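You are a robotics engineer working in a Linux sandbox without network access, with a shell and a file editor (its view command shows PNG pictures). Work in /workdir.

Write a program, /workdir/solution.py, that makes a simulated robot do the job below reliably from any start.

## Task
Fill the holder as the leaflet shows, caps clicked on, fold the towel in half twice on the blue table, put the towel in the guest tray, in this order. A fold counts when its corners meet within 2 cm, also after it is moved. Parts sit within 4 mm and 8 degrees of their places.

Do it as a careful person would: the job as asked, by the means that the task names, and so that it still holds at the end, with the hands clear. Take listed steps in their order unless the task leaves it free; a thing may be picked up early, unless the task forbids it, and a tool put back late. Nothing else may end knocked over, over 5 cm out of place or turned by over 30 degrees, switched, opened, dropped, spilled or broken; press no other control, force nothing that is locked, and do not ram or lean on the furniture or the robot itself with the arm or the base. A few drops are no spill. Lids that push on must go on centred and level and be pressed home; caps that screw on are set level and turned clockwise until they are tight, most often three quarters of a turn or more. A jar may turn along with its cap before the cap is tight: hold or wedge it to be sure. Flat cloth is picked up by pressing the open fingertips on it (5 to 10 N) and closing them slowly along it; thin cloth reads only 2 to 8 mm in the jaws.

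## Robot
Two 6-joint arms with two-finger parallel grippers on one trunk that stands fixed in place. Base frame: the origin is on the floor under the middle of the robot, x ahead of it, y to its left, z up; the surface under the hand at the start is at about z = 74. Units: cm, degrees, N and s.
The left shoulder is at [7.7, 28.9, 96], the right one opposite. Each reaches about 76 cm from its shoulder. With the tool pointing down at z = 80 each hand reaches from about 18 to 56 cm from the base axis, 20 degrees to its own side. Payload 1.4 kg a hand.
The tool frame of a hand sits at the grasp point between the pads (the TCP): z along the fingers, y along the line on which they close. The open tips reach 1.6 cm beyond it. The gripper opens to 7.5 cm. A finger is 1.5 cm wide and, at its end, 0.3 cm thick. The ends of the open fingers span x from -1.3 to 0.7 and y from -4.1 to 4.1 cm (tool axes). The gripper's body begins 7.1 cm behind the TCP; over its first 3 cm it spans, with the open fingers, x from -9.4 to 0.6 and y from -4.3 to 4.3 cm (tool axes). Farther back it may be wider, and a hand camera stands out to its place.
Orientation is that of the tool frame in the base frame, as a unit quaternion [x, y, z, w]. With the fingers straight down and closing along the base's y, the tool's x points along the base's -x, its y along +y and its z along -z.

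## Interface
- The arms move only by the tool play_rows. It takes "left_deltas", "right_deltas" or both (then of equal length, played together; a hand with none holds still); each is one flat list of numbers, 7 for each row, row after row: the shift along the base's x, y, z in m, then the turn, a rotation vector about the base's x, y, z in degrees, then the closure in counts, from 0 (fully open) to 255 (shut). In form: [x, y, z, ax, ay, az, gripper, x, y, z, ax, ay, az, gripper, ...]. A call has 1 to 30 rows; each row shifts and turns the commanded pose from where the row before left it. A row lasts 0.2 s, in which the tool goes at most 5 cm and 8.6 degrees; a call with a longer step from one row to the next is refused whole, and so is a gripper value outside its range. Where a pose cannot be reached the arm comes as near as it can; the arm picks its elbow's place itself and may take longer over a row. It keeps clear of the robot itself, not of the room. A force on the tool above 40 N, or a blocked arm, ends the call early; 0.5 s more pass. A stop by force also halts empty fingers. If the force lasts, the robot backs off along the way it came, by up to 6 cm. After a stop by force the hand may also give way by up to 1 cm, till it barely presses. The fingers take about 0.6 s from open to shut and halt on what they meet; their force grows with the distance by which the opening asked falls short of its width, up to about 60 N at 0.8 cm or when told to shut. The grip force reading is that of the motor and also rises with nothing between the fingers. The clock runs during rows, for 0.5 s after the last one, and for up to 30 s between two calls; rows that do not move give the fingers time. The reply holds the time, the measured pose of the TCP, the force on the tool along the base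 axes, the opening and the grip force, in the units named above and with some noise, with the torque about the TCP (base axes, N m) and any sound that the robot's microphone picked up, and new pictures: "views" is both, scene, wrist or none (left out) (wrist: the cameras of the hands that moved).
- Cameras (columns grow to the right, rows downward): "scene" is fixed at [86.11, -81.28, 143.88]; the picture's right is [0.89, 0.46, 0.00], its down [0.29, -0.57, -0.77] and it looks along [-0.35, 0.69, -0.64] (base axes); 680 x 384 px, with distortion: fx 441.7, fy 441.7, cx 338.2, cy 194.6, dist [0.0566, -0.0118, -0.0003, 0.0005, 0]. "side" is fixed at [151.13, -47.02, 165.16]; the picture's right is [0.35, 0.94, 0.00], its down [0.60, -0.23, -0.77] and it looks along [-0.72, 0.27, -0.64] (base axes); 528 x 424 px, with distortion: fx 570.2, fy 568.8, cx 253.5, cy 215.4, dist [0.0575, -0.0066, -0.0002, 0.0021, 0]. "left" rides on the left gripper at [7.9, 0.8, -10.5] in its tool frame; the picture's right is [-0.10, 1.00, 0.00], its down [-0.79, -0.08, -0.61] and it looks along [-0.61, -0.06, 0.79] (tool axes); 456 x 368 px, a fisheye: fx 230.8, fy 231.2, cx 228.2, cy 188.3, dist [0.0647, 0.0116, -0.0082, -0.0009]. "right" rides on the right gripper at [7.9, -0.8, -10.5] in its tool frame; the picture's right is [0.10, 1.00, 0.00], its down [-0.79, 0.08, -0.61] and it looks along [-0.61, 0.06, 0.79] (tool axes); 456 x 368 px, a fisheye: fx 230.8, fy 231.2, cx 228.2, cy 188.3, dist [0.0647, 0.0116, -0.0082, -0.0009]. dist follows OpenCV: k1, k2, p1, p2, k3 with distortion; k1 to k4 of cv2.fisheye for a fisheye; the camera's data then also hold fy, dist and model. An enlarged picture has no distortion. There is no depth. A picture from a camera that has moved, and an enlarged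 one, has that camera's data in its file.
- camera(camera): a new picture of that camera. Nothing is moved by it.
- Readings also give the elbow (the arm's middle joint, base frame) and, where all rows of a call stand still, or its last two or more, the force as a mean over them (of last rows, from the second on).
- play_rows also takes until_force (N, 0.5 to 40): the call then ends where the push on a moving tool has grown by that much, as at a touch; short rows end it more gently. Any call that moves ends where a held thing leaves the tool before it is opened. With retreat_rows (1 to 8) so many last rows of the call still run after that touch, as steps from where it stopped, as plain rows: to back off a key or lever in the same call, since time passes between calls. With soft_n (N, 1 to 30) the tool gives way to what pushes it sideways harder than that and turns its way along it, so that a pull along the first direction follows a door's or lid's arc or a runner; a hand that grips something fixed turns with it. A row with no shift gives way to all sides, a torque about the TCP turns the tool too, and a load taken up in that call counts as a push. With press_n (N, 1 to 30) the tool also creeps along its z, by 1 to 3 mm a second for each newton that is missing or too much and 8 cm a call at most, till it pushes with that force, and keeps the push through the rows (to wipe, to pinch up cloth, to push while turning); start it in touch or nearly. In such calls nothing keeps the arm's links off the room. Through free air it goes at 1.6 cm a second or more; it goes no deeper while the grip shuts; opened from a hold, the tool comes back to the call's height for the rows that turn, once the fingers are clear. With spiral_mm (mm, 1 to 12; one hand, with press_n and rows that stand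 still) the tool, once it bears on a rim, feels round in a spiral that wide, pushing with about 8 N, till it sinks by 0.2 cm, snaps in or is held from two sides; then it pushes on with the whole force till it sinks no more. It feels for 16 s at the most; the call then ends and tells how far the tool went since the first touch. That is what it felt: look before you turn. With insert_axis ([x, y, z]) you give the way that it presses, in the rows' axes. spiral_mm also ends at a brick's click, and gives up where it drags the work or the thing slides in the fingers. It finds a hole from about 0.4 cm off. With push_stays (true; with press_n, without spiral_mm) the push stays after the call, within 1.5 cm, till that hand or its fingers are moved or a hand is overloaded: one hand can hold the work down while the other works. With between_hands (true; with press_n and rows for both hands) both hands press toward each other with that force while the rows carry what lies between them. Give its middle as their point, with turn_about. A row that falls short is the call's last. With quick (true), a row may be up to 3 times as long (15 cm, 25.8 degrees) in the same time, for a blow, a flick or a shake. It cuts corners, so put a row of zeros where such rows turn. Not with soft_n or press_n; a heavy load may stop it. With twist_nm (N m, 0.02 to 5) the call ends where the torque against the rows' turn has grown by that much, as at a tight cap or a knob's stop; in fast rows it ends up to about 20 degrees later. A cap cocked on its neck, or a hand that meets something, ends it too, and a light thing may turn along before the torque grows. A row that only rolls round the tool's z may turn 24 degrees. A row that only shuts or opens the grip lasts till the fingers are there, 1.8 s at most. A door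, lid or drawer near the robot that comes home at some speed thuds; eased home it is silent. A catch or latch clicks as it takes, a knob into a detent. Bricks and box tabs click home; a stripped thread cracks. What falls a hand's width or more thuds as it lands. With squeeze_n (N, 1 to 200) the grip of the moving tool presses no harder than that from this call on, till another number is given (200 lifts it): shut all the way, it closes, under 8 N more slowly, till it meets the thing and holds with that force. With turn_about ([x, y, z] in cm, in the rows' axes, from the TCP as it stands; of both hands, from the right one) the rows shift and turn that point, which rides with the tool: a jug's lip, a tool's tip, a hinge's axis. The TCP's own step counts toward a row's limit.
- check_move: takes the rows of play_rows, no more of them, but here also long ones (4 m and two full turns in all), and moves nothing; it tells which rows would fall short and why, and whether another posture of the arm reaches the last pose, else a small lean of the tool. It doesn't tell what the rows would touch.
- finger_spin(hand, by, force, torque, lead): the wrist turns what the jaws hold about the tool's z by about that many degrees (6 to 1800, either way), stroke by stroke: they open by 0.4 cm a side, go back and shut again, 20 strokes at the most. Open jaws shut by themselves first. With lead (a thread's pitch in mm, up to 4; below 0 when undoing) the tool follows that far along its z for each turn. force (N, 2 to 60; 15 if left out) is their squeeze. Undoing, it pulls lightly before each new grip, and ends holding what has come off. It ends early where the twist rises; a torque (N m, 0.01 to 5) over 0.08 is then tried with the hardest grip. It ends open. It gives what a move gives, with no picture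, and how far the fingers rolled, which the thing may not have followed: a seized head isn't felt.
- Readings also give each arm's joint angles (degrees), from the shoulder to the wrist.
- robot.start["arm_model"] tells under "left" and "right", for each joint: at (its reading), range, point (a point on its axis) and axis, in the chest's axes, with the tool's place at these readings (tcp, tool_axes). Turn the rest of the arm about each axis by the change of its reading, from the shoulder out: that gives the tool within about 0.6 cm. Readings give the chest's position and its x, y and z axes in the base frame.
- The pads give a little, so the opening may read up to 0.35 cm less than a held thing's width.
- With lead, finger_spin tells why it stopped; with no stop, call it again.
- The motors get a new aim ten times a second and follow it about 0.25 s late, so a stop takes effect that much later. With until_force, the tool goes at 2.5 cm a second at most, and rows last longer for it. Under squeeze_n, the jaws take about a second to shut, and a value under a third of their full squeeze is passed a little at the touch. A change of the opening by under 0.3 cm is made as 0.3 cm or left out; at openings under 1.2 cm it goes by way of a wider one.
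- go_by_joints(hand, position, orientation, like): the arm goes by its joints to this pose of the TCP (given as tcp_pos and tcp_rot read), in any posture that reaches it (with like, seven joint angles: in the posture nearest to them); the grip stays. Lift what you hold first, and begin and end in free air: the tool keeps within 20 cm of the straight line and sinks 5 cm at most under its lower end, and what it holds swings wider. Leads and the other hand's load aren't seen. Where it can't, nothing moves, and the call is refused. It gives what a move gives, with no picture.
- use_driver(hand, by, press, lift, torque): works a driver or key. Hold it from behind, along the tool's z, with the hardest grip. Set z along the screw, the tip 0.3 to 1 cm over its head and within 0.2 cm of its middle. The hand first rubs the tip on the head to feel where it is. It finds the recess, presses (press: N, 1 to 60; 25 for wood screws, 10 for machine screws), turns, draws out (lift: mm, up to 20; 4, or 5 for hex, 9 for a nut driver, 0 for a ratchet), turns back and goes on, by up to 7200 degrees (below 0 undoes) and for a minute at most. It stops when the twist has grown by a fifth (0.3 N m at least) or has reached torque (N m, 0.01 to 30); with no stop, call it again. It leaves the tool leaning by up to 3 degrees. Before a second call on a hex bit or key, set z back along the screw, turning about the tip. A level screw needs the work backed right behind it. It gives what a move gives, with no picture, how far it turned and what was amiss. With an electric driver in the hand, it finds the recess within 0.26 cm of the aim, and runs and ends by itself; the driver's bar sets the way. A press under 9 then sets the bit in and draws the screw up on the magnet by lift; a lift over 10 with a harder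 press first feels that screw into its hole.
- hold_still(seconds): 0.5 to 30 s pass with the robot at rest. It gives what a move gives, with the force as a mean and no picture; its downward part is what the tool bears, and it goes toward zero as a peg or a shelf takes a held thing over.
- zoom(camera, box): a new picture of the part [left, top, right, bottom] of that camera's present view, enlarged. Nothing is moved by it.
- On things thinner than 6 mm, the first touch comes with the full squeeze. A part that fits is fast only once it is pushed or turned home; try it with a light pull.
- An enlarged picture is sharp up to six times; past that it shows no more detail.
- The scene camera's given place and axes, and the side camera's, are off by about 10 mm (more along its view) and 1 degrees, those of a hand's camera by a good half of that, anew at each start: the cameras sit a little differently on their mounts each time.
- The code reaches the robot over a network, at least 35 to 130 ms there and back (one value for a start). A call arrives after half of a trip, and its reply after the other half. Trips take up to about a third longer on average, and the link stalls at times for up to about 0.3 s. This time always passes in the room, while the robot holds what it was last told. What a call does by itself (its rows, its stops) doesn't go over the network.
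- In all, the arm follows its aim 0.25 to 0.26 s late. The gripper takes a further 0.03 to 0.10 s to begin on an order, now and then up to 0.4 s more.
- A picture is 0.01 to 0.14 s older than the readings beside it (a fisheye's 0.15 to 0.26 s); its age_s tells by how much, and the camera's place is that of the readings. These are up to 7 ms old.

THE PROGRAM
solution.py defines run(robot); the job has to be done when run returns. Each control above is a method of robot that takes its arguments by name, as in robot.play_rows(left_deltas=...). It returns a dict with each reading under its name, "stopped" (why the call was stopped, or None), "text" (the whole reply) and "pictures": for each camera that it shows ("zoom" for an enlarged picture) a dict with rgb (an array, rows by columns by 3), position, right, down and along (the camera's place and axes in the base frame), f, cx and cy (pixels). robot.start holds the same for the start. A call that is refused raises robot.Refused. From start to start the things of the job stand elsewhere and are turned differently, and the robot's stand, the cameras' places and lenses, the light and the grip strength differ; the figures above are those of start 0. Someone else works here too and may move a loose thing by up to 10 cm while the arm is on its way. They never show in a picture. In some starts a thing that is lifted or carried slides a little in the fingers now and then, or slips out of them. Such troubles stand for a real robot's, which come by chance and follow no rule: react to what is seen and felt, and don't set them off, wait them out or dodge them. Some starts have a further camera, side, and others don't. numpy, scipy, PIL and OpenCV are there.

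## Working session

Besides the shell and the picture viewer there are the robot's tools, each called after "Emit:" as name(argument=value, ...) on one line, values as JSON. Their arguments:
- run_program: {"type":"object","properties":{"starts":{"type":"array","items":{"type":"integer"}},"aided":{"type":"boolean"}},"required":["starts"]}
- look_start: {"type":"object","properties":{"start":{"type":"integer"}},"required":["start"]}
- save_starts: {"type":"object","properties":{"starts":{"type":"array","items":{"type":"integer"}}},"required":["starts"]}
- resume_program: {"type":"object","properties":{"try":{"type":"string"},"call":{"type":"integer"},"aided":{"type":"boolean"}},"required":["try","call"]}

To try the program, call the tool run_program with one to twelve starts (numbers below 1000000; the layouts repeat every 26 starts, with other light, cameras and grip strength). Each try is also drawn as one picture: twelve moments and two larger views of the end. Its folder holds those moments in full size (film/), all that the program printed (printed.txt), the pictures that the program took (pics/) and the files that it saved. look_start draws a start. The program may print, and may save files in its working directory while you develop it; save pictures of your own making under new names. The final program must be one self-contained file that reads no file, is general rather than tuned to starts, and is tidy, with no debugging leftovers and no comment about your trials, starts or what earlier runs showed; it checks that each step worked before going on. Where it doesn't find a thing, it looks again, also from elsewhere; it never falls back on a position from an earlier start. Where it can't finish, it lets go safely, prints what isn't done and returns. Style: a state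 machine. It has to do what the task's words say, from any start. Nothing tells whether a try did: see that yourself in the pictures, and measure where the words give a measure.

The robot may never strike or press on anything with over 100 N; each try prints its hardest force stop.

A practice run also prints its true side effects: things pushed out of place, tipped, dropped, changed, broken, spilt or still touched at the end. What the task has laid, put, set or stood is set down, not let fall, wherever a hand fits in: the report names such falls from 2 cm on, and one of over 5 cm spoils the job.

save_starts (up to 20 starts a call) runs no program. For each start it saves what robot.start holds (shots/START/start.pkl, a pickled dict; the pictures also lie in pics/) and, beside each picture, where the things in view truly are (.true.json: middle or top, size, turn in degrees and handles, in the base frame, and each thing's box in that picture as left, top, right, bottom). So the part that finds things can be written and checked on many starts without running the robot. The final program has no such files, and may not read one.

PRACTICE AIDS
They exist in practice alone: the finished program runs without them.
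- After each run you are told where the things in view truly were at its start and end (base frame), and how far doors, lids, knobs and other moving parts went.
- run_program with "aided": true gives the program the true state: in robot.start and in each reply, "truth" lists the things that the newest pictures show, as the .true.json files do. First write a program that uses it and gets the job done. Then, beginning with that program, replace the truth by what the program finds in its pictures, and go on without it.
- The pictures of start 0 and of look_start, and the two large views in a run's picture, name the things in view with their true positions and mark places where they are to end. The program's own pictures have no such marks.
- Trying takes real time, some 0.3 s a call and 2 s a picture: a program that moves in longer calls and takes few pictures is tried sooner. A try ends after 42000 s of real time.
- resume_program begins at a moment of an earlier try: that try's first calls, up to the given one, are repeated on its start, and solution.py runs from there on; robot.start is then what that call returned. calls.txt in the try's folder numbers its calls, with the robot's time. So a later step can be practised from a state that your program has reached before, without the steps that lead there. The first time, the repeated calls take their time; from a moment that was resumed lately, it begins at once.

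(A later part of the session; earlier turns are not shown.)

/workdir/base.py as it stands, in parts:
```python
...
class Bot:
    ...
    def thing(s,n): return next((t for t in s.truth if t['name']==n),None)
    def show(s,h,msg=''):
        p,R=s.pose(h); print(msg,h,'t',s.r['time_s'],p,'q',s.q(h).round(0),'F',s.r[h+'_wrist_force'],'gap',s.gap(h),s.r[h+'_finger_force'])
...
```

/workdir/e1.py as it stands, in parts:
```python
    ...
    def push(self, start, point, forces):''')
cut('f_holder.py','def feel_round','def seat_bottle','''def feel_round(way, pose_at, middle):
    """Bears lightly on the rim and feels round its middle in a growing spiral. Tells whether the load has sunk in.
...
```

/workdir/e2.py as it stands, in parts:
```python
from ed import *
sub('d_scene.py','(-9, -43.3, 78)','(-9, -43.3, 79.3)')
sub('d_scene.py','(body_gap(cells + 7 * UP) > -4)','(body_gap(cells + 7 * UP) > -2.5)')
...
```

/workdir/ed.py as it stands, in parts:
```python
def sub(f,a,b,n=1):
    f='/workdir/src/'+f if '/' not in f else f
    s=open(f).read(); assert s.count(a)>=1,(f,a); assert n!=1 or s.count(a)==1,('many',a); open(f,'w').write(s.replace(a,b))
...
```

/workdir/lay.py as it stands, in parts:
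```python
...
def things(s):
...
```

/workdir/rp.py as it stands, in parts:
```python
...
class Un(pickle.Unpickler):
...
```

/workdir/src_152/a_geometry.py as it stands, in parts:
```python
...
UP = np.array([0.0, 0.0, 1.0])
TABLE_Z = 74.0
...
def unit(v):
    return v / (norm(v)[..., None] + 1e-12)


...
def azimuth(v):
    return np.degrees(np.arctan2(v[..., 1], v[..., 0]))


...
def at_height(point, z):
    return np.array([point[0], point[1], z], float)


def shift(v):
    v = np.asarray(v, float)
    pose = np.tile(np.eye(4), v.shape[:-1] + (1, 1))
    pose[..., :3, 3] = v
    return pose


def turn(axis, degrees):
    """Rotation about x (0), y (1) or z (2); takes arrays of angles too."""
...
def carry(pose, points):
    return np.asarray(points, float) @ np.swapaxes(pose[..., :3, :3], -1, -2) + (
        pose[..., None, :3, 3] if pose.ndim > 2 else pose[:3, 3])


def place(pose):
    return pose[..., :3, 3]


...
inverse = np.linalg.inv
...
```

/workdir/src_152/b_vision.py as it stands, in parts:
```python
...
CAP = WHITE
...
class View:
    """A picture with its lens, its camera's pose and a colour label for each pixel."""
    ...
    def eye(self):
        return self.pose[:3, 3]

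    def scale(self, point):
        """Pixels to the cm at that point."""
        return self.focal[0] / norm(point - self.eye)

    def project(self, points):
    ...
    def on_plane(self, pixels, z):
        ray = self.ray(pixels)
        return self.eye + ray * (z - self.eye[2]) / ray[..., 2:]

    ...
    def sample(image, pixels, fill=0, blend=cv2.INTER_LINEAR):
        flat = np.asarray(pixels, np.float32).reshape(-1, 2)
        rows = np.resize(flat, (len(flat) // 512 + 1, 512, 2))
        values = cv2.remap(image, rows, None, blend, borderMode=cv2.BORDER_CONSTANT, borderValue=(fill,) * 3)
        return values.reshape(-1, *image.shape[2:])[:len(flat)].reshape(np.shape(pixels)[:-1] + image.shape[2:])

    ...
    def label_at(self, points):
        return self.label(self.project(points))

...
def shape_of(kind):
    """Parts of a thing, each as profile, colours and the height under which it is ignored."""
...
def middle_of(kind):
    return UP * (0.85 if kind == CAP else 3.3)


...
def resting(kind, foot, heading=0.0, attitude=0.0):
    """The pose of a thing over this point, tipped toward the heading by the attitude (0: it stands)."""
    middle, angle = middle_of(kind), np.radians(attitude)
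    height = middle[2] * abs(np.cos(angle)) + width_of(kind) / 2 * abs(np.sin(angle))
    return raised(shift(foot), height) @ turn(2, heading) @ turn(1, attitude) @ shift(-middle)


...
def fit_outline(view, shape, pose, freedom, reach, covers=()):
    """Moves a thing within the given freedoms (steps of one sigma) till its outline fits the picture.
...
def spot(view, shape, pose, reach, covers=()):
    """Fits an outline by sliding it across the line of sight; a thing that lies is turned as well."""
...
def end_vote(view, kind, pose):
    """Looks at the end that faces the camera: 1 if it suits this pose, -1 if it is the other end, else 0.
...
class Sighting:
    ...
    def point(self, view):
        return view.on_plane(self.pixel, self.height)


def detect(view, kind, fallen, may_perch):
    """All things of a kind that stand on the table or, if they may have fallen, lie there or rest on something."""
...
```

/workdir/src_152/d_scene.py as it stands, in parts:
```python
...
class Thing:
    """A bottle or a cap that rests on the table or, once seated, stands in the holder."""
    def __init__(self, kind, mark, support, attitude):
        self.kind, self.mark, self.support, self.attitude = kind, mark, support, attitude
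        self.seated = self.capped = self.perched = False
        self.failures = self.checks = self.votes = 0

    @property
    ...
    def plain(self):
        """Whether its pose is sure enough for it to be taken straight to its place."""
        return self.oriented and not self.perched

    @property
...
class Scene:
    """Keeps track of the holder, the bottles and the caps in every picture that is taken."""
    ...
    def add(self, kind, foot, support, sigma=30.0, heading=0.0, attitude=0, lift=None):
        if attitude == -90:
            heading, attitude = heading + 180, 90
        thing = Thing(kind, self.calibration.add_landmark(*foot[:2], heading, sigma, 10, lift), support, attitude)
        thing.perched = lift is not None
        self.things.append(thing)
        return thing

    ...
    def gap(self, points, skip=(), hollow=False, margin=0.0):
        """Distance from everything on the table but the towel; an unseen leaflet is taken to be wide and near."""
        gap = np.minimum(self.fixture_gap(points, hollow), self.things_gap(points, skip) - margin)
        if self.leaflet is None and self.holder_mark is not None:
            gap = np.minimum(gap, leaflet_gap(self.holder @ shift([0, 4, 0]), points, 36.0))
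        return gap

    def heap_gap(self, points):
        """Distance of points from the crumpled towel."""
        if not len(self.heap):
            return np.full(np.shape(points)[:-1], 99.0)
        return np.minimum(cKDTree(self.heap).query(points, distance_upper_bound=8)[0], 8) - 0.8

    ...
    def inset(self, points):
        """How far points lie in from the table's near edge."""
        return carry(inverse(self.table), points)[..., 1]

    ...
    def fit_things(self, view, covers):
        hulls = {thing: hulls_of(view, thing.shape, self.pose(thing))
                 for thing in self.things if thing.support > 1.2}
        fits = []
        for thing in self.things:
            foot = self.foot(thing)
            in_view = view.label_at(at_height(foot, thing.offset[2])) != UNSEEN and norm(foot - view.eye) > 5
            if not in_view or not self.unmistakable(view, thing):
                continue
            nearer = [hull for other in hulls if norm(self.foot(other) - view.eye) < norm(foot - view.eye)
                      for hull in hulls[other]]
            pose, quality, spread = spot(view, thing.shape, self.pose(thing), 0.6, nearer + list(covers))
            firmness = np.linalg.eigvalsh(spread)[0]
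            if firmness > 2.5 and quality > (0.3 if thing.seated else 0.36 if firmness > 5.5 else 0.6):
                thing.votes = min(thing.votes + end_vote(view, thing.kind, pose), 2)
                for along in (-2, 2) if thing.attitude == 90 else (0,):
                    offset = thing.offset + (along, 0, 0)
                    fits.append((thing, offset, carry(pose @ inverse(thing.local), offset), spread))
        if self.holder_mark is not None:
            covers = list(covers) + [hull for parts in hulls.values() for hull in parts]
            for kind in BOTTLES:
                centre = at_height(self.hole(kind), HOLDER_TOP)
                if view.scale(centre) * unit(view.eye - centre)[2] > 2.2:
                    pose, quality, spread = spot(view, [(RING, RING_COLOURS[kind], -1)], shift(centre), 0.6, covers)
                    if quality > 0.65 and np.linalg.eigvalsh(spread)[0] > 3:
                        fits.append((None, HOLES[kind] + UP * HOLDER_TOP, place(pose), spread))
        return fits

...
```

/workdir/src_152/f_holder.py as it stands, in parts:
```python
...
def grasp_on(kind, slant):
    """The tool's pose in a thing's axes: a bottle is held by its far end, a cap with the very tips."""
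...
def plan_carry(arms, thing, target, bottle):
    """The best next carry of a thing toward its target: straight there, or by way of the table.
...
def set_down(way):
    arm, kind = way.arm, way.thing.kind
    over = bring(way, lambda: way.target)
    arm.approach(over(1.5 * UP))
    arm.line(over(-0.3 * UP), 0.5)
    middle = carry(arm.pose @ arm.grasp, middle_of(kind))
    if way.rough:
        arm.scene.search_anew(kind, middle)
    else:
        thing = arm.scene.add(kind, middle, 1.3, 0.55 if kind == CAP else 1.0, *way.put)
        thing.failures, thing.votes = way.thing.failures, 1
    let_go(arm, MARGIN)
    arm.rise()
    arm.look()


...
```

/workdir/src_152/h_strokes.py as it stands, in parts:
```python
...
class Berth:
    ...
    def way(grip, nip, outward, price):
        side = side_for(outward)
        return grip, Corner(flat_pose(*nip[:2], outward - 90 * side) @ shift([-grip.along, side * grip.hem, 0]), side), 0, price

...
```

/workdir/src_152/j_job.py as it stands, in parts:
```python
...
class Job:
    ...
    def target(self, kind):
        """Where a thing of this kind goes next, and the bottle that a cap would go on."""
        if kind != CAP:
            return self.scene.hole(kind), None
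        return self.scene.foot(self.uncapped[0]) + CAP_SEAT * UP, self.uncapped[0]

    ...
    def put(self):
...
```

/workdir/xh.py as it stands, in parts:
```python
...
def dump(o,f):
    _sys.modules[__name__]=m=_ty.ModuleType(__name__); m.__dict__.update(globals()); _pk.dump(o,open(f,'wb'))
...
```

```bash
cd /workdir && sed -n 375,400p src/b_vision.py; sed -n 1,135p src/b_vision.py | grep -n -A42 "^class View" | head -60; grep -n "^LID\|^BODY\|^NECK" src/*.py; cat > q76.py <<'E'
from rp import *
import json
def load(f):
    p=json.load(open(f[:-3]+'json')); p['rgb']=cv2.imread(f)[...,::-1].copy(); return View(p)
if __name__=='__main__':
  for n in (253,255,257,260,262,264,266,268,272,274,277,279,281):
    v=load(f'runs/152_start461/pics/{n}_left.png')
    S=[s for s in detect(v,CAP,True,lambda k,p:False)]
    for s in S:
        p=s.point(v)
        print(n,p,'scale %.1f'%v.scale(p),'el %.0f az %.0f'%(np.degrees(np.arcsin(unit(v.eye-p)[2])),azimuth(v.eye-p)),'att',s.attitude,'head %.0f'%s.heading,'q %.2f'%s.quality)
        out=[]
        for h in range(0,180,22):
            pose,q,sp=spot(v,shape_of(CAP),resting(CAP,at_height(v.on_plane(s.pixel,TABLE_Z+1.2),TABLE_Z),h,90),0.6)
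            pose,q,sp=spot(v,shape_of(CAP),pose,0.3)
            out.append('%d:%.2f'%(azimuth(pose[:3,2])%180,q))
        print('     ',*out)
    if not S: print(n,'none')
E
python q76.py
```

```text
        if fallen and view.scale(point) * width_of(kind) > (16 if kind == CAP else 12):
            foot = at_height(view.on_plane(centre, TABLE_Z + width_of(kind) / 2), TABLE_Z)
            lying = [best_match(view, kind, resting(kind, foot, heading, 90), reach) for heading in range(0, 360, 15)]
            matches += sorted(lying, key=lambda match: -match[1])[:4]
        lifts = (0, 1.2, 2.4) if may_perch(kind, point) else (0,)
        sightings = [Sighting(view, kind, pose, score, lift)
                     for pose, score in matches for lift in lifts if score > (0.3 if fallen else 0.42)]
        found += [sighting for sighting in sightings if sighting.fit > 0.4]
    found.sort(key=lambda sighting: sighting.attitude / 900 - sighting.quality)
    apart = 2 if kind == CAP else 4
    return [sighting for index, sighting in enumerate(found)
            if all(norm(sighting.point(view) - better.point(view)) > apart for better in found[:index])]


def match_plan(views, z, template, centre, reach, yaws, cell=0.5):
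    """Searches for a flat pattern at height z. Gives x, y, yaw and the score of the best place.

    The template lists groups of points, each with the worth of the colours that may show there.
    """
    margin = int(max(norm(points).max() for points, _ in template) / cell) + 2
    count = 2 * int(reach / cell) + 1
    axis = (np.arange(count + 2 * margin) - margin - count // 2) * cell
    cells = grid(axis + centre[0], axis + centre[1], [z])
    labels = np.array([view.label_at(cells) for view in views])
    seen = np.maximum((labels < DARK).sum(0), 1)
    maps = []
41:class View:
42-    """A picture with its lens, its camera's pose and a colour label for each pixel."""
43-
44-    def __init__(self, picture, blue=None, into_shade=False):
45-        u, _, vt = np.linalg.svd(np.c_[picture['right'], picture['down'], picture['along']])
46-        self.given = shift(picture['position'])
47-        self.given[:3, :3] = u @ vt
48-        self.pose = self.given
49-        self.focal = np.array([picture['f'], picture.get('fy', picture['f'])], float)
50-        self.centre = np.array([picture['cx'], picture['cy']], float)
51-        self.fisheye = picture.get('model') == 'fisheye'
52-        self.k = np.zeros(5) if picture.get('dist') is None else np.array(picture['dist'], float)
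53-        self.image = cv2.GaussianBlur(picture['rgb'].astype(np.float32), (0, 0), 0.7)
54-        self.size = np.array(self.image.shape[1::-1])
55-        logs, light = np.log(self.image + 4), self.image.max(-1)
56-        chroma = logs[..., ::2] - logs[..., 1:2]
57-        self.blue = self.table_blue(chroma[::3, ::3].reshape(-1, 2), light[::3, ::3].ravel(), blue)
58-        index = np.clip((chroma - self.blue[:2]) * 64 + 128.5, 0, 255).astype(np.uint8)
59-        self.labels = COLOUR_TABLE[index[..., 0], index[..., 1]]
60-        dull = np.isin(self.labels, (WHITE, OTHER))
61-        usual = np.minimum(1.45 * self.table_light(light), self.blue[2]) if into_shade else self.blue[2]
62-        dark = (light < usual * np.where(dull, 0.62, 0.22)).astype(np.uint8)
63-        thick = cv2.morphologyEx(dark, cv2.MORPH_OPEN, np.ones((4, 4), np.uint8)) & dark
64-        if self.fisheye:
65-            # A small dark patch on its own is the shaded side of something white, not a part of the robot.
66-            _, patches, stats, _ = cv2.connectedComponentsWithStats(dark)
67-            small = (stats[:, 4] < 1000) & (np.bincount(patches.ravel(), thick.ravel()) > 0)
68-            dark[small[patches] & (self.labels == WHITE) & (light > 0.2 * self.blue[2])] = 0
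69-        self.labels[dark > 0] = OTHER
70-        self.labels[thick & dark > 0] = DARK
71-
72-    @staticmethod
73-    def table_blue(chroma, light, known):
74-        """Chroma and brightness of the table in this picture: the reference for all colours."""
75-        guess = np.array([-0.21, 0.18, 105.0]) if known is None else known
76-        near = (norm(chroma - guess[:2]) < (0.2 if known is None else 0.06)) & (light > 40)
77-        if near.mean() < (0.03 if known is None else 0.08):
78-            return guess
79-        for _ in range(5):
80-            middle = np.median(chroma[near], 0)
81-            near = (norm(chroma - middle) < 0.09) & (light > 40)
82-        return np.r_[middle, np.median(light[near])]
83-
src/b_vision.py:20:BODY = ((1.45, 0.0), (1.6, 0.2), (1.6, 5.6), (1.28, 6.2))
src/b_vision.py:21:NECK = ((0.72, 6.2), (0.72, 7.0), (0.57, 7.2))
src/b_vision.py:23:LID = ((1.25, 0.0), (1.25, 1.55), (1.1, 1.7))
253 [52.41 26.89 75.25] scale 8.7 el 61 az 171 att 90 head 19 q 0.61
      19:0.77 19:0.77 19:0.77 19:0.75 108:0.58 122:0.60 122:0.62 133:0.62 17:0.73
255 [52.59 27.51 75.25] scale 8.3 el 35 az -155 att 90 head 64 q 0.70
      172:0.65 22:0.62 65:0.85 65:0.85 65:0.85 65:0.83 161:0.58 167:0.67 173:0.65
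257 [52.44 28.36 75.25] scale 9.2 el 35 az -120 att 90 head -77 q 0.53
      23:0.62 22:0.54 32:0.48 63:0.46 100:0.67 100:0.69 102:0.71 168:0.33 17:0.56
257 [65.48 11.37 75.25] scale 8.4 el 32 az -178 att 90 head 89 q 0.21
      1:0.23 1:0.22 48:0.17 87:0.40 87:0.40 87:0.40 127:0.18 156:0.16 1:0.23
260 [52.8  27.82 75.25] scale 9.2 el 34 az -154 att 90 head 64 q 0.68
      171:0.62 22:0.58 64:0.83 63:0.79 63:0.79 64:0.77 163:0.62 167:0.58 172:0.62
260 [53.7   6.73 75.25] scale 8.6 el 31 az 148 att 90 head -30 q 0.24
      150:0.40 46:0.40 49:0.38 74:0.35 84:0.35 112:0.30 147:0.46 149:0.42 149:0.42
262 [52.64 27.83 75.25] scale 9.3 el 34 az -155 att 90 head 66 q 0.74
      173:0.62 21:0.54 65:0.85 65:0.85 65:0.83 65:0.79 164:0.65 170:0.65 174:0.60
264 [52.38 27.59 74.85] scale 10.0 el 69 az -174 att 0 head 0 q 0.41
      20:0.58 20:0.56 27:0.60 41:0.54 110:0.48 123:0.48 122:0.54 152:0.40 22:0.67
266 [52.26 27.51 75.25] scale 13.1 el 63 az -174 att 90 head 23 q 0.60
      21:0.69 21:0.69 21:0.65 22:0.65 97:0.38 118:0.46 118:0.44 178:0.46 20:0.65
268 [52.12 27.38 75.25] scale 16.1 el 55 az -175 att 90 head -8 q 0.54
      177:0.56 21:0.56 22:0.58 39:0.51 94:0.41 114:0.46 144:0.46 170:0.56 173:0.52
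272 [52.92 27.91 75.25] scale 11.7 el 39 az -166 att 90 head 65 q 0.46
      178:0.40 34:0.46 66:0.58 67:0.58 69:0.58 104:0.46 159:0.42 171:0.38 175:0.42
274 [53.33 28.07 75.25] scale 13.5 el 23 az -158 att 90 head 48 q 0.59
      162:0.44 46:0.73 46:0.71 46:0.71 47:0.65 73:0.50 147:0.40 171:0.44 178:0.44
277 [52.59 27.97 75.25] scale 11.9 el 40 az -145 att 90 head -103 q 0.72
      14:0.48 20:0.54 52:0.52 78:0.77 78:0.69 79:0.67 151:0.50 161:0.48 5:0.52
279 [53.1  28.27 75.25] scale 13.7 el 24 az -145 att 90 head -118 q 0.54
      10:0.58 25:0.54 59:0.60 75:0.54 81:0.60 81:0.60 152:0.29 8:0.56 11:0.56
281 none
```

```bash
cd /workdir && cat > q77.py <<'E'
from q76 import *
ims=[]
for n in (253,255,257,260,262,264,266,268,272,274,277,279):
    v=load(f'runs/152_start461/pics/{n}_left.png')
    s=detect(v,CAP,True,lambda k,p:False)[0]; foot=at_height(v.on_plane(s.pixel,TABLE_Z+1.4),TABLE_Z)
    best=[]
    for h in range(0,360,45):
      for a in (20,45,70):
        pose=resting(CAP,foot,h,a)
        for r in (0.5,0.25):
            sight=unit(place(pose)-v.eye); ac=unit(np.cross(sight,v.pose[:3,1]))
            fr=np.r_[np.c_[5*np.array([ac,np.cross(sight,ac)]),np.zeros((2,3))],[np.r_[0.5*sight,0,0,0]],np.c_[np.zeros((2,3)),15*pose[:3,:2].T]]
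            pose,q,sp=fit_outline(v,shape_of(CAP),pose,fr,r)
        best.append((round(q,2),int(azimuth(pose[:3,2])),int(np.degrees(np.arccos(pose[2,2])))))
    best.sort(reverse=True); print(n,best[:6])
    cr=cv2.getRectSubPix(cv2.imread(f'runs/152_start461/pics/{n}_left.png')[...,::-1].copy(),(80,80),tuple(map(float,s.pixel)))
    ims.append(cv2.resize(cr,None,fx=3.5,fy=3.5,interpolation=cv2.INTER_CUBIC)[::-1,::-1])
show(ims,6)
E
python q77.py
```

```text
253 [(1.0, 137, 51), (1.0, 137, 51), (1.0, 137, 49), (1.0, 135, 53), (1.0, 135, 51), (1.0, -46, 122)]
255 [(0.85, 171, 49), (0.85, 166, 48), (0.85, 166, 48), (0.85, 142, 48), (0.85, 141, 48), (0.85, -112, 86)]
257 [(1.0, 140, 48), (0.98, 141, 49), (0.98, 141, 48), (0.96, 142, 48), (0.96, 142, 48), (0.96, 141, 48)]
260 [(0.85, 164, 48), (0.85, 160, 49), (0.85, 158, 48), (0.83, 144, 48), (0.83, 142, 47), (0.83, 141, 48)]
262 [(0.85, 171, 50), (0.85, 164, 49), (0.85, 163, 49), (0.85, 144, 49), (0.85, 140, 46), (0.85, 65, 93)]
264 [(1.0, 140, 44), (1.0, 138, 47), (1.0, 138, 47), (1.0, 138, 47), (1.0, 137, 49), (1.0, 137, 48)]
266 [(1.0, 140, 48), (1.0, 138, 50), (0.98, 139, 49), (0.98, 137, 51), (0.98, 137, 50), (0.88, -89, 38)]
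268 [(1.0, 141, 48), (1.0, 140, 50), (1.0, 140, 50), (1.0, 140, 50), (1.0, 138, 51), (1.0, 138, 50)]
272 [(0.88, 146, 48), (0.88, 146, 48), (0.88, 146, 48), (0.88, 144, 48), (0.85, 144, 48), (0.85, 142, 48)]
274 [(0.81, 141, 49), (0.81, 141, 49), (0.8, 149, 50), (0.79, 140, 49), (0.79, 140, 49), (0.79, 62, 77)]
277 [(0.96, 146, 48), (0.94, 144, 47), (0.92, 164, 44), (0.92, 162, 44), (0.92, 143, 48), (0.92, 142, 48)]
279 [(0.86, -10, 50), (0.86, -10, 50), (0.83, 141, 49), (0.83, 140, 49), (0.83, 138, 49), (0.83, 138, 49)]
```

View /workdir/v/a.png

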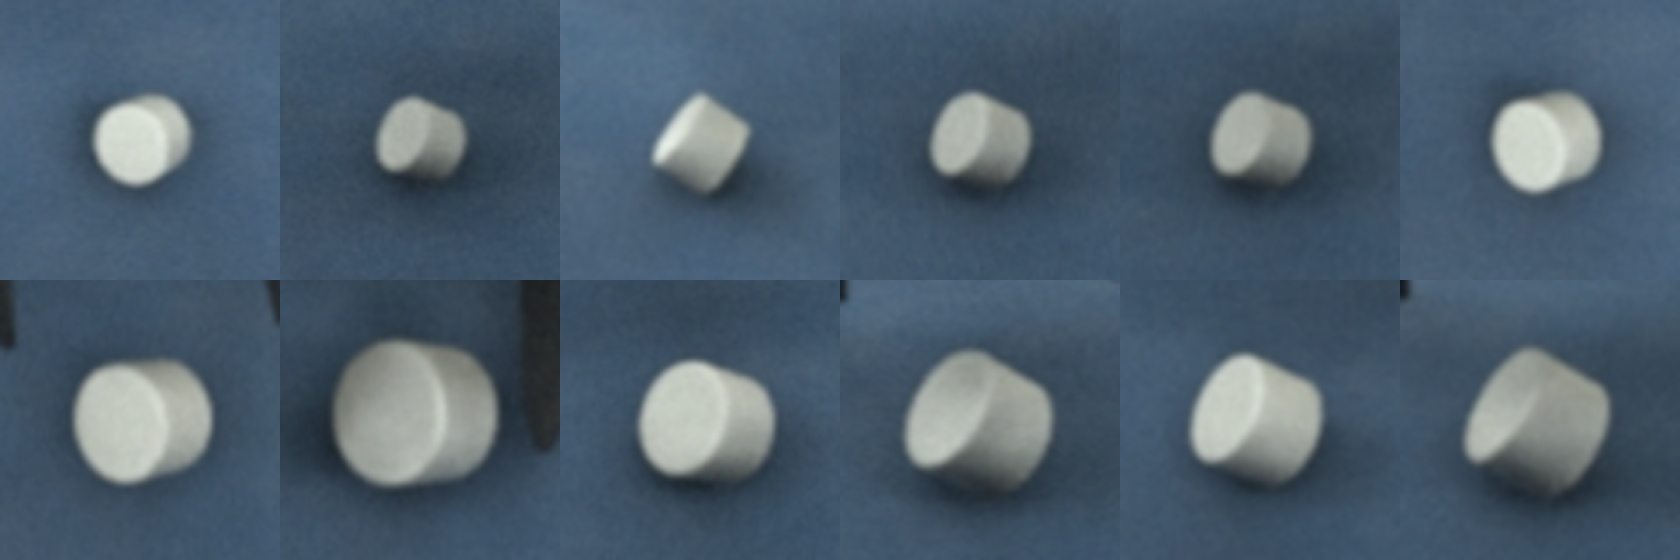

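```bash
cd /workdir && cat > q78.py <<'E'
from q76 import *
from multiprocessing import Pool
def tool_of(v,hand):
    s=1 if hand=='left' else -1
    M=np.eye(4); M[:3,:3]=np.array([[-0.1*s,1,0],[-0.79,-0.08*s,-0.61],[-0.61,-0.06*s,0.79]]).T; M[:3,3]=(7.9,0.8*s,-10.5)
    u,_,vt=np.linalg.svd(M[:3,:3]); M[:3,:3]=u@vt
    return v.pose@inverse(M)
def askew(view,held):
    middle=middle_of(CAP); fits=[]
    for heading,tip in [(0,0)]+[(h,40) for h in range(0,360,60)]:
        pose=held@shift(middle)@turn(2,heading)@turn(1,tip)@shift(-middle)
        for reach in (0.5,0.25):
            freedom=np.r_[np.c_[0.4*np.eye(3),np.zeros((3,3))],np.c_[np.zeros((2,3)),(12 if tip else 2)*pose[:3,:2].T]]
            pose,q,_=fit_outline(view,shape_of(CAP),pose,freedom,reach)
        fits.append((q,np.degrees(np.arccos(abs(pose[:3,2]@held[:3,2])))))
    return fits[0],max([f for f in fits[1:] if f[1]>25],default=(0,0))
def one(run):
    out=[]
    for f in sorted(glob.glob(run+'/pics/*t.png')):
        im=cv2.imread(f); hand='left' if 'left' in f else 'right'
        p=json.load(open(f[:-3]+'json')); p['rgb']=im[...,::-1].copy()
        x=216 if hand=='left' else 240
        patch=im[168:182,x-8:x+8].astype(float).reshape(-1,3); m=patch.mean(0)
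        if (m.max()-m.min())/m.max()>0.2 or m.max()<40: continue
        v=View(p); T=tool_of(v,hand)
        l=v.label_at(carry(T,[[0,1.6,0.6],[0,-1.6,0.6]]))
        g=v.sample(v.image,v.project(carry(T,[[0,1.6,0.6],[0,-1.6,0.6]])))
        if ((g.max(1)-g.min(1))>14).any(): continue
        slant=np.degrees(np.arctan2(-T[2,0],-T[2,2]))
        held=T@inverse(grasp_on(CAP,np.array(slant)))
        a,b=askew(v,held); out.append((f,slant,held[2,2],a,b))
    return out
if __name__=='__main__':
    R=sum(Pool(8).map(one,sorted(glob.glob('runs/15[12]_start*'))),[]); pickle.dump(R,open('q78.pkl','wb'))
    print(len(R)); R.sort(key=lambda r:r[3][0]-r[4][0])
    for r in R[:30]: print(r[0][5:],'%.0f %.2f'%r[1:3],np.array(r[3]),np.array(r[4]))
    print(np.percentile([r[3][0] for r in R],[5,25,50,75]),np.percentile([r[3][0]-r[4][0] for r in R],[5,25,50,75]))
E
nproc; time python q78.py
```

```text
2
294
152_start461/pics/268_left.png -1 1.00 [0.04 0.08] [ 0.86 46.99]
151_start444/pics/232_left.png 16 1.00 [0.17 0.13] [ 0.78 50.27]
152_start461/pics/138_left.png 31 1.00 [0.   0.12] [ 0.46 39.09]
152_start461/pics/281_left.png 44 1.00 [0.28 0.35] [ 0.69 59.9 ]
152_start456/pics/229_left.png 27 1.00 [0.31 0.3 ] [ 0.71 39.82]
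151_start448/pics/049_right.png 19 1.00 [ 0. nan] [ 0.4  26.47]
151_start453/pics/205_left.png 31 1.00 [0.08 0.08] [ 0.44 45.54]
152_start462/pics/077_left.png 46 1.00 [0.4  0.79] [ 0.71 37.72]
151_start450/pics/034_left.png 40 1.00 [ 0. nan] [ 0.3  25.71]
151_start452/pics/024_left.png 33 0.87 [0.08 0.18] [ 0.35 31.87]
151_start455/pics/028_left.png 38 1.00 [0.19 0.12] [ 0.46 35.29]
152_start462/pics/008_right.png 12 0.96 [0.1 0.1] [ 0.36 46.87]
151_start449/pics/225_left.png 32 1.00 [0.17 0.35] [ 0.42 45.46]
152_start462/pics/072_left.png 45 1.00 [0.38 0.47] [ 0.62 41.06]
152_start464/pics/110_right.png 20 1.00 [0.25 0.32] [ 0.5 32.1]
151_start453/pics/231_left.png -13 1.00 [0.42 1.13] [ 0.67 54.27]
152_start462/pics/075_left.png 46 1.00 [0.39 0.36] [ 0.64 38.62]
152_start457/pics/102_left.png 22 1.00 [0.33 0.86] [ 0.57 56.8 ]
151_start449/pics/287_left.png -12 1.00 [0.35 1.15] [ 0.58 43.73]
152_start466/pics/377_left.png 12 1.00 [0.08 0.16] [ 0.29 46.58]
151_start447/pics/229_left.png 47 1.00 [0. 0.] [ 0.21 32.13]
152_start462/pics/034_left.png 30 0.92 [0.23 0.59] [ 0.44 50.57]
152_start457/pics/054_left.png 51 1.00 [0.58 0.31] [ 0.79 26.8 ]
152_start464/pics/108_right.png 20 1.00 [0.29 0.81] [ 0.48 50.55]
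152_start462/pics/188_right.png 30 1.00 [0.17 0.32] [ 0.34 41.82]
151_start445/pics/230_left.png 47 1.00 [0.09 0.09] [ 0.27 52.67]
151_start452/pics/159_left.png 33 1.00 [0.1  0.49] [ 0.28 35.7 ]
151_start444/pics/193_left.png 17 1.00 [0.08 0.13] [ 0.25 36.87]
151_start445/pics/078_left.png 62 1.00 [0.19 0.78] [ 0.35 43.48]
152_start464/pics/112_right.png 20 1.00 [0.27 0.81] [ 0.44 51.87]
[0.   0.15 0.35 0.54] [-0.25 -0.08 -0.03  0.02]/workdir/q78.py:15: RuntimeWarning: invalid value encountered in arccos
  fits.append((q,np.degrees(np.arccos(abs(pose[:3,2]@held[:3,2])))))
/workdir/q78.py:15: RuntimeWarning: invalid value encountered in arccos
  fits.append((q,np.degrees(np.arccos(abs(pose[:3,2]@held[:3,2])))))
/workdir/q78.py:15: RuntimeWarning: invalid value encountered in arccos
  fits.append((q,np.degrees(np.arccos(abs(pose[:3,2]@held[:3,2])))))
/workdir/q78.py:15: RuntimeWarning: invalid value encountered in arccos
  fits.append((q,np.degrees(np.arccos(abs(pose[:3,2]@held[:3,2])))))
/workdir/q78.py:15: RuntimeWarning: invalid value encountered in arccos
  fits.append((q,np.degrees(np.arccos(abs(pose[:3,2]@held[:3,2])))))
/workdir/q78.py:15: RuntimeWarning: invalid value encountered in arccos
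  fits.append((q,np.degrees(np.arccos(abs(pose[:3,2]@held[:3,2])))))

real	0m31.232s
user	0m58.242s
sys	0m1.275s
```

```bash
cd /workdir && cat x_transfer.py; cat variants.txt | head -20; cat resume.txt | tail -5; sed -n 215,400p src/j_job.py
```

```text
def main(robot):
    job,state=resumed(robot); sc=job.scene; Lf,Rt=job.arms
    Rt.park(); e,n=fold2(job,Lf); Lf.park(); arm=Rt; rel4('stack',e,n)
    end,op,leans,press,drag,mid,H=variant()
    c=TC().mean(0); h=azimuth(n)
    edge=c+mid*n+(18.6*e if end>0 else 0*e)
    t0=tilt_for(arm,at_height(edge,84),h,leans[0],end,op); L('##tilt',t0); side=edge_pinch(job,arm,edge,end*e,h,t0,op,leans,press,see=True); rel4('pinched',e,n); shot(job,'pinched',r=20)
    p=nip_of(arm.pose)
    sweep({arm:np.array([auto(arm,p+z*UP-end*e*x,h,leans[1],side,t0) for x,z in((1,5),(4,11),(9,16),(14,H+3))])}); rel4('hang',e,n); shot(job,'hang',r=20)
    T=np.array([48.1,-42.3,74.5]); ax=level(-29.)
    ax=ax*np.sign(ax@(T-arm.linkage.base)); h2=azimuth(-ax)-90*side; L('##h2',h2); goal=T-ax*(9.5-(op-2)/2)+0.8*UP; e2=-ax*end; n2=level(h2)
    d=np.array([-2,0,1.5,3.5,6,10,14,H-1.3]); back=np.maximum(d,0); back=0.85*back+drag*(1-np.exp(-back/4)); back=back[-1]-back
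    poses=np.array([tipped(goal+(d[-1]-x)*UP+b*ax,h2,t,ln,side,0) for x,b,t,ln in zip(d,back,np.full(8,t0),np.linspace(35,leans[1],8))])
    A=arm.reach(arm.pose)[0]; sweep({arm:arm.calibration.true_links(arm.hand,lin(A,arm.reach(poses[0])[0],6))[:,6]}); rel4('over',e2,n2); shot(job,'over',r=20)
    sweep({arm:poses[1:5]},2); rel4('touch',e2,n2); shot(job,'touch',r=20)
    sweep({arm:poses[5:]},2); rel4('down',e2,n2); shot(job,'down',r=20)
    arm.grip(4,6); rel4('open',e2,n2); zoomtip(job,arm,'open'); arm.line(raised(arm.pose,4),1); arm.rise(); rel4('free',e2,n2); shot(job,'free',r=20); zoomtip(job,arm,'free')

114_start276/snap/902.pkl:902
142_start402/snap/315.pkl
142_start410/snap/247.pkl
142_start411/snap/173.pkl
149_start438/snap/224.pkl:228
                return 'choose'
        scene.things, scene.sought = [thing for thing in scene.things if thing.seated], ()
        self.troubles, self.unfoldings = 0, []
        look_at_tray(self.arms)
        return 'view_towel'

    def view_towel(self):
        """Judges from the towel's outline how far the folding has got. An untidy towel is opened and folded again."""
        towel = self.look_at_towel()
        if self.scene.tray_moved(towel.views) or self.fold_site is None:
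            self.spread_site, self.fold_site = spreading_site(self.arms), folding_site(self.arms)
            self.lane = shaking_lane(self.scene, *self.spread_site)
        self.tips, self.top = towel.tips(), None
        if self.folds:
            near_side, depth, length, least_depth = towel.box(self.open_side)
            self.ends = Corner.pair(near_side, length)[::self.fold_site[1]]
            in_tray = self.scene.within_tray(towel.points).min() > -2
            leeway = 1.5 + in_tray + 0.3 * self.refolds
            neat = (least_depth > SHORT / 2 - 0.8 * leeway and depth < FOLDED_DEPTH + 0.7 * in_tray + leeway
                    and self.tries < MOST_TRIES)
            if neat and self.folds == 2 and abs(length - LONG / 2 - 0.5) < leeway:
                return 'finish' if in_tray else 'stow'
            if neat and abs(length - LONG - 1) < leeway:
                self.folds = 1
                return 'fold_across'
            self.refolds += 1
            self.top = LAYER * np.clip(round(LONG * SHORT / towel.area), 2, 4) + TRAY_FLOOR * in_tray
        self.folds = self.tries = 0
        if len(self.unfoldings) >= MOST_UNFOLDINGS:
            return 'give_up'
        return 'shake_out' if self.top else 'fold_lengthwise'

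    def shake_out(self):
        """A towel that is folded, or that has stayed doubled through an earlier shake, is taken by its top layer."""
        top = self.top or 2 * LAYER * (self.unfoldings.count('shake') % 2)
        tips = self.best_tips()
        course = plan_shake(self.arms, tips, [self.lane], top) or plan_shake(self.arms, tips, halves(self.lane), top)
        if course is None and self.unfoldings[-3:] == ['setback'] * 3:
            return 'give_up'
        if course is None:
            raise Trouble('no tip of the towel is within reach')
        self.unfoldings.append('shake')
        self.let_go_at = [place(course.poses()[0])]
        shake_out(course, self.towel)
        self.laid_at, self.let_go_at = self.lane.mean(0), []
        return 'view_towel'

    def spread_out(self):
        """Lifts the towel by two tips that lie far apart; those that hung lowest the last time are the surest."""
        site, depth = self.spread_site
        least = 0.1 if self.unfoldings[-1:] == ['shake'] else 0.65
        pairs = [pair for pair in combinations(self.tips, 2) if norm(pair[0].point - pair[1].point) > SHORT + 3
                 and self.towel.promise(*pair) > (2 if all(map(self.just_held, pair)) else least)]
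        uphill = site[:3, 0] * 0.03 * (self.unfoldings[-1:] != ['shake'])
        pairs.sort(key=lambda pair: (pair[0].point + pair[1].point) @ uphill - self.towel.promise(*pair)
                   + self.chance.normal(0, 0.05))
        plans = (plan_spread(self.arms, pair, site) for pair in pairs)
        courses = next(filter(None, plans), None) if 'shake' in self.unfoldings[-5:] and not self.stuck else None
        if courses is None:
            return 'shake_out'
        self.unfoldings.append('spread')
        self.let_go_at = [place(course.poses()[0]) for course in courses]
        spread_out(courses, self.towel, site, depth)
        self.let_go_at = [nip_of(arm) for arm in self.arms]
        self.laid_at = carry(site, [depth / 2, 0, 0])
        return 'view_towel'

    def fold_lengthwise(self):
        site, flap_side = self.fold_site
        worth_trying = self.towel.area > 0.45 * LONG * SHORT and self.unfoldings[-3:] != ['fold'] * 3 and not self.stuck
        least = max(0.85 - 0.01 * len(self.unfoldings), FLAT)
        plan = plan_fold(self.arms, self.towel, self.best_tips(), site, least) if worth_trying else None
        if plan is None:
            return 'spread_out'
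        self.unfoldings.append('fold')
        edge = fold_lengthwise(*plan, site, flap_side, least + 0.1)
        if edge is None:
            lay_out(plan[0], *self.spread_site)
            self.let_go_at = [nip_of(arm) for arm in self.arms]
            self.laid_at = carry(self.spread_site[0], [SHORT / 2, 0, 0])
        else:
            self.folds, self.open_side, self.laid_at = 1, azimuth(edge[:3, 0]), carry(edge, [SHORT / 4, 0, 0])
        return 'view_towel'

    def fold_across(self):
        self.tries += 1
        fold_across(self.arms, *self.ends)
        self.tries = 0
        self.folds, self.laid_at = 2, carry(self.ends[1].pose, [SHORT / 4, -self.ends[1].side * LONG / 4, 0])
        return 'view_towel'

    def stow(self):
        corner = self.ends[1]
        self.tries += 1
        look_at_tray(self.arms)
        arm, stance = take_stack(self.arms, corner)
        self.open_side = lay_stack(arm, corner.side, stance)
        self.tries, self.laid_at = 0, place(self.scene.tray) + 0.8 * UP
        return 'view_towel'

    def finish(self):
        self.withdraw()
        print('Done: the holder is filled and the folded towel lies in the tray.')

    def give_up(self):
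        self.withdraw()
        for kind in BOTTLES:
            bottle = self.scene.seated(kind)
            if bottle is None:
                print(f'Not done: the {NAMES[kind]} is not in the holder.')
            if kind != PURPLE and not (bottle and bottle.capped):
                print(f'Not done: the {NAMES[kind]} has no cap on.')
        print('Not done: the towel does not lie neatly folded in the tray.')

    def withdraw(self):
        """Sets down what the hands still hold and takes them away from the work."""
        for arm in self.arms:
            try:
                if arm.load or pinching(arm):
                    put_down([arm])
                arm.park()
            except Trouble as trouble:
                print(f'The {arm.hand} arm stays where it is: {trouble}.')

    STATES = ('survey', 'choose', 'search', 'pick', 'put', 'recover', 'replan', 'work_free', 'shift_towel', 'inspect',
              'view_towel', 'shake_out', 'spread_out', 'fold_lengthwise', 'fold_across', 'stow', 'finish', 'give_up')

    def work(self, state):
        """Runs the states, each of which names the next one."""
        while state in self.STATES:
            try:
                state = getattr(self, state)()
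            except Trouble as trouble:
                print(f'Setback in {state}: {trouble}.')
                self.troubles += 1
                state = 'recover' if self.troubles < MOST_TROUBLES else 'give_up'


def run(robot):
    Job(robot).work('survey')
```

```bash
cd /workdir && python - <<'E'
from ed import sub
sub('d_scene.py','''        self.failures = self.checks = self.votes = 0
''','''        self.failures = self.checks = self.votes = self.best_fit = 0
''')
sub('d_scene.py','''        """Whether its pose is sure enough for it to be taken straight to its place."""
        return self.oriented and not self.perched
''','''        """Whether its pose is sure enough for it to be taken straight to its place; a fallen cap may rest on its rim."""
        cocked = self.kind == CAP and self.attitude == 90 and self.best_fit < 0.9
        return self.oriented and not self.perched and not cocked
''')
sub('d_scene.py','''                thing.votes = min(thing.votes + end_vote(view, thing.kind, pose), 2)
''','''                thing.votes = min(thing.votes + end_vote(view, thing.kind, pose), 2)
                thing.best_fit = max(thing.best_fit, quality)
''')
sub('f_holder.py','''        thing.failures, thing.votes = way.thing.failures, 1
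''','''        thing.failures, thing.votes, thing.best_fit = way.thing.failures, 1, 1
''')
E
python build.py final && python lint.py; ls -d runs/14[0-9]_*/snap | head -20; cat > q79.py <<'E'
from rp import *
import time
from multiprocessing import Pool
Thing.best_fit=0; Thing.perched=False; Scene.into_shade=False
def one(run):
    fs=sorted(glob.glob(f'runs/{run}/snap/[0-9]*.pkl'))
    for f in fs[::-1]:
        job,state,n=Un(open(f,'rb')).load()
        if state=='choose' and not job.wanted and job.uncapped: break
    sc=job.scene; rng=np.random.default_rng(1); out=[]
    sc.things=[t for t in sc.things if t.seated]
    while len(out)<9:
        p=np.r_[rng.uniform(25,65),rng.uniform(-10,45),74]
        if min(sc.gap(p+UP),sc.heap_gap(p+UP),sc.inset(p))<3: continue
        t=sc.add(CAP,p,3,0.1,rng.uniform(-180,180),90); t.votes=1; r=[]
        for bf in (1,0):
            t.best_fit=bf; w=plan_carry(job.arms,t,*job.target(CAP)); r.append(w and (w.arm.hand[0],w.slant,w.final,int(w.put[1]),round(w.cost)))
            if not (w and w.final): break
        sc.things.remove(t); out.append((run,p[:2].round(),r))
    return out
for o in sum(Pool(2).map(one,sys.argv[1:]),[]): print(*o)
E
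time timeout 200 python q79.py 142_start402 142_start410 142_start411 149_start438
```

```text
unused []
long [] 48
runs/141_start400/snap
runs/141_start401/snap
runs/141_start402/snap
runs/141_start403/snap
runs/141_start404/snap
runs/141_start405/snap
runs/141_start408/snap
runs/141_start409/snap
runs/142_start401/snap
runs/142_start402/snap
runs/142_start403/snap
runs/142_start405/snap
runs/142_start409/snap
runs/142_start410/snap
runs/142_start411/snap
runs/142_start412/snap
runs/143_start411/snap
runs/144_start402/snap
runs/145_start410/snap
runs/147_start427/snapmultiprocessing.pool.RemoteTraceback: 
"""
Traceback (most recent call last):
ValueError: not enough values to unpack (expected 2, got 0)

During handling of the above exception, another exception occurred:

Traceback (most recent call last):
  File "/workdir/q79.py", line 14, in one
    if min(sc.gap(p+UP),sc.heap_gap(p+UP),sc.inset(p))<3: continue
                                          ~~~~~~~~^^^
  File "/workdir/core.py", line 1052, in inset
    return carry(inverse(self.table), points)[..., 1]
                 ~~~~~~~^^^^^^^^^^^^
numpy.linalg.LinAlgError: 0-dimensional array given. Array must be at least two-dimensional
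"""

The above exception was the direct cause of the following exception:

Traceback (most recent call last):
  File "/workdir/q79.py", line 21, in <module>
    for o in sum(Pool(2).map(one,sys.argv[1:]),[]): print(*o)
                 ~~~~~~~~~~~^^^^^^^^^^^^^^^^^^
numpy.linalg.LinAlgError: 0-dimensional array given. Array must be at least two-dimensional

real	0m1.750s
user	0m1.044s
sys	0m0.496s
```

```bash
cd /workdir && sed -i "s/^    sc=job.scene; rng/    else: return []\n    sc=job.scene; rng/" q79.py && time timeout 250 python q79.py 142_start401 142_start403 142_start405 142_start409 142_start412 149_start438
```

```text
real	0m3.432s
user	0m1.211s
sys	0m0.724s
```

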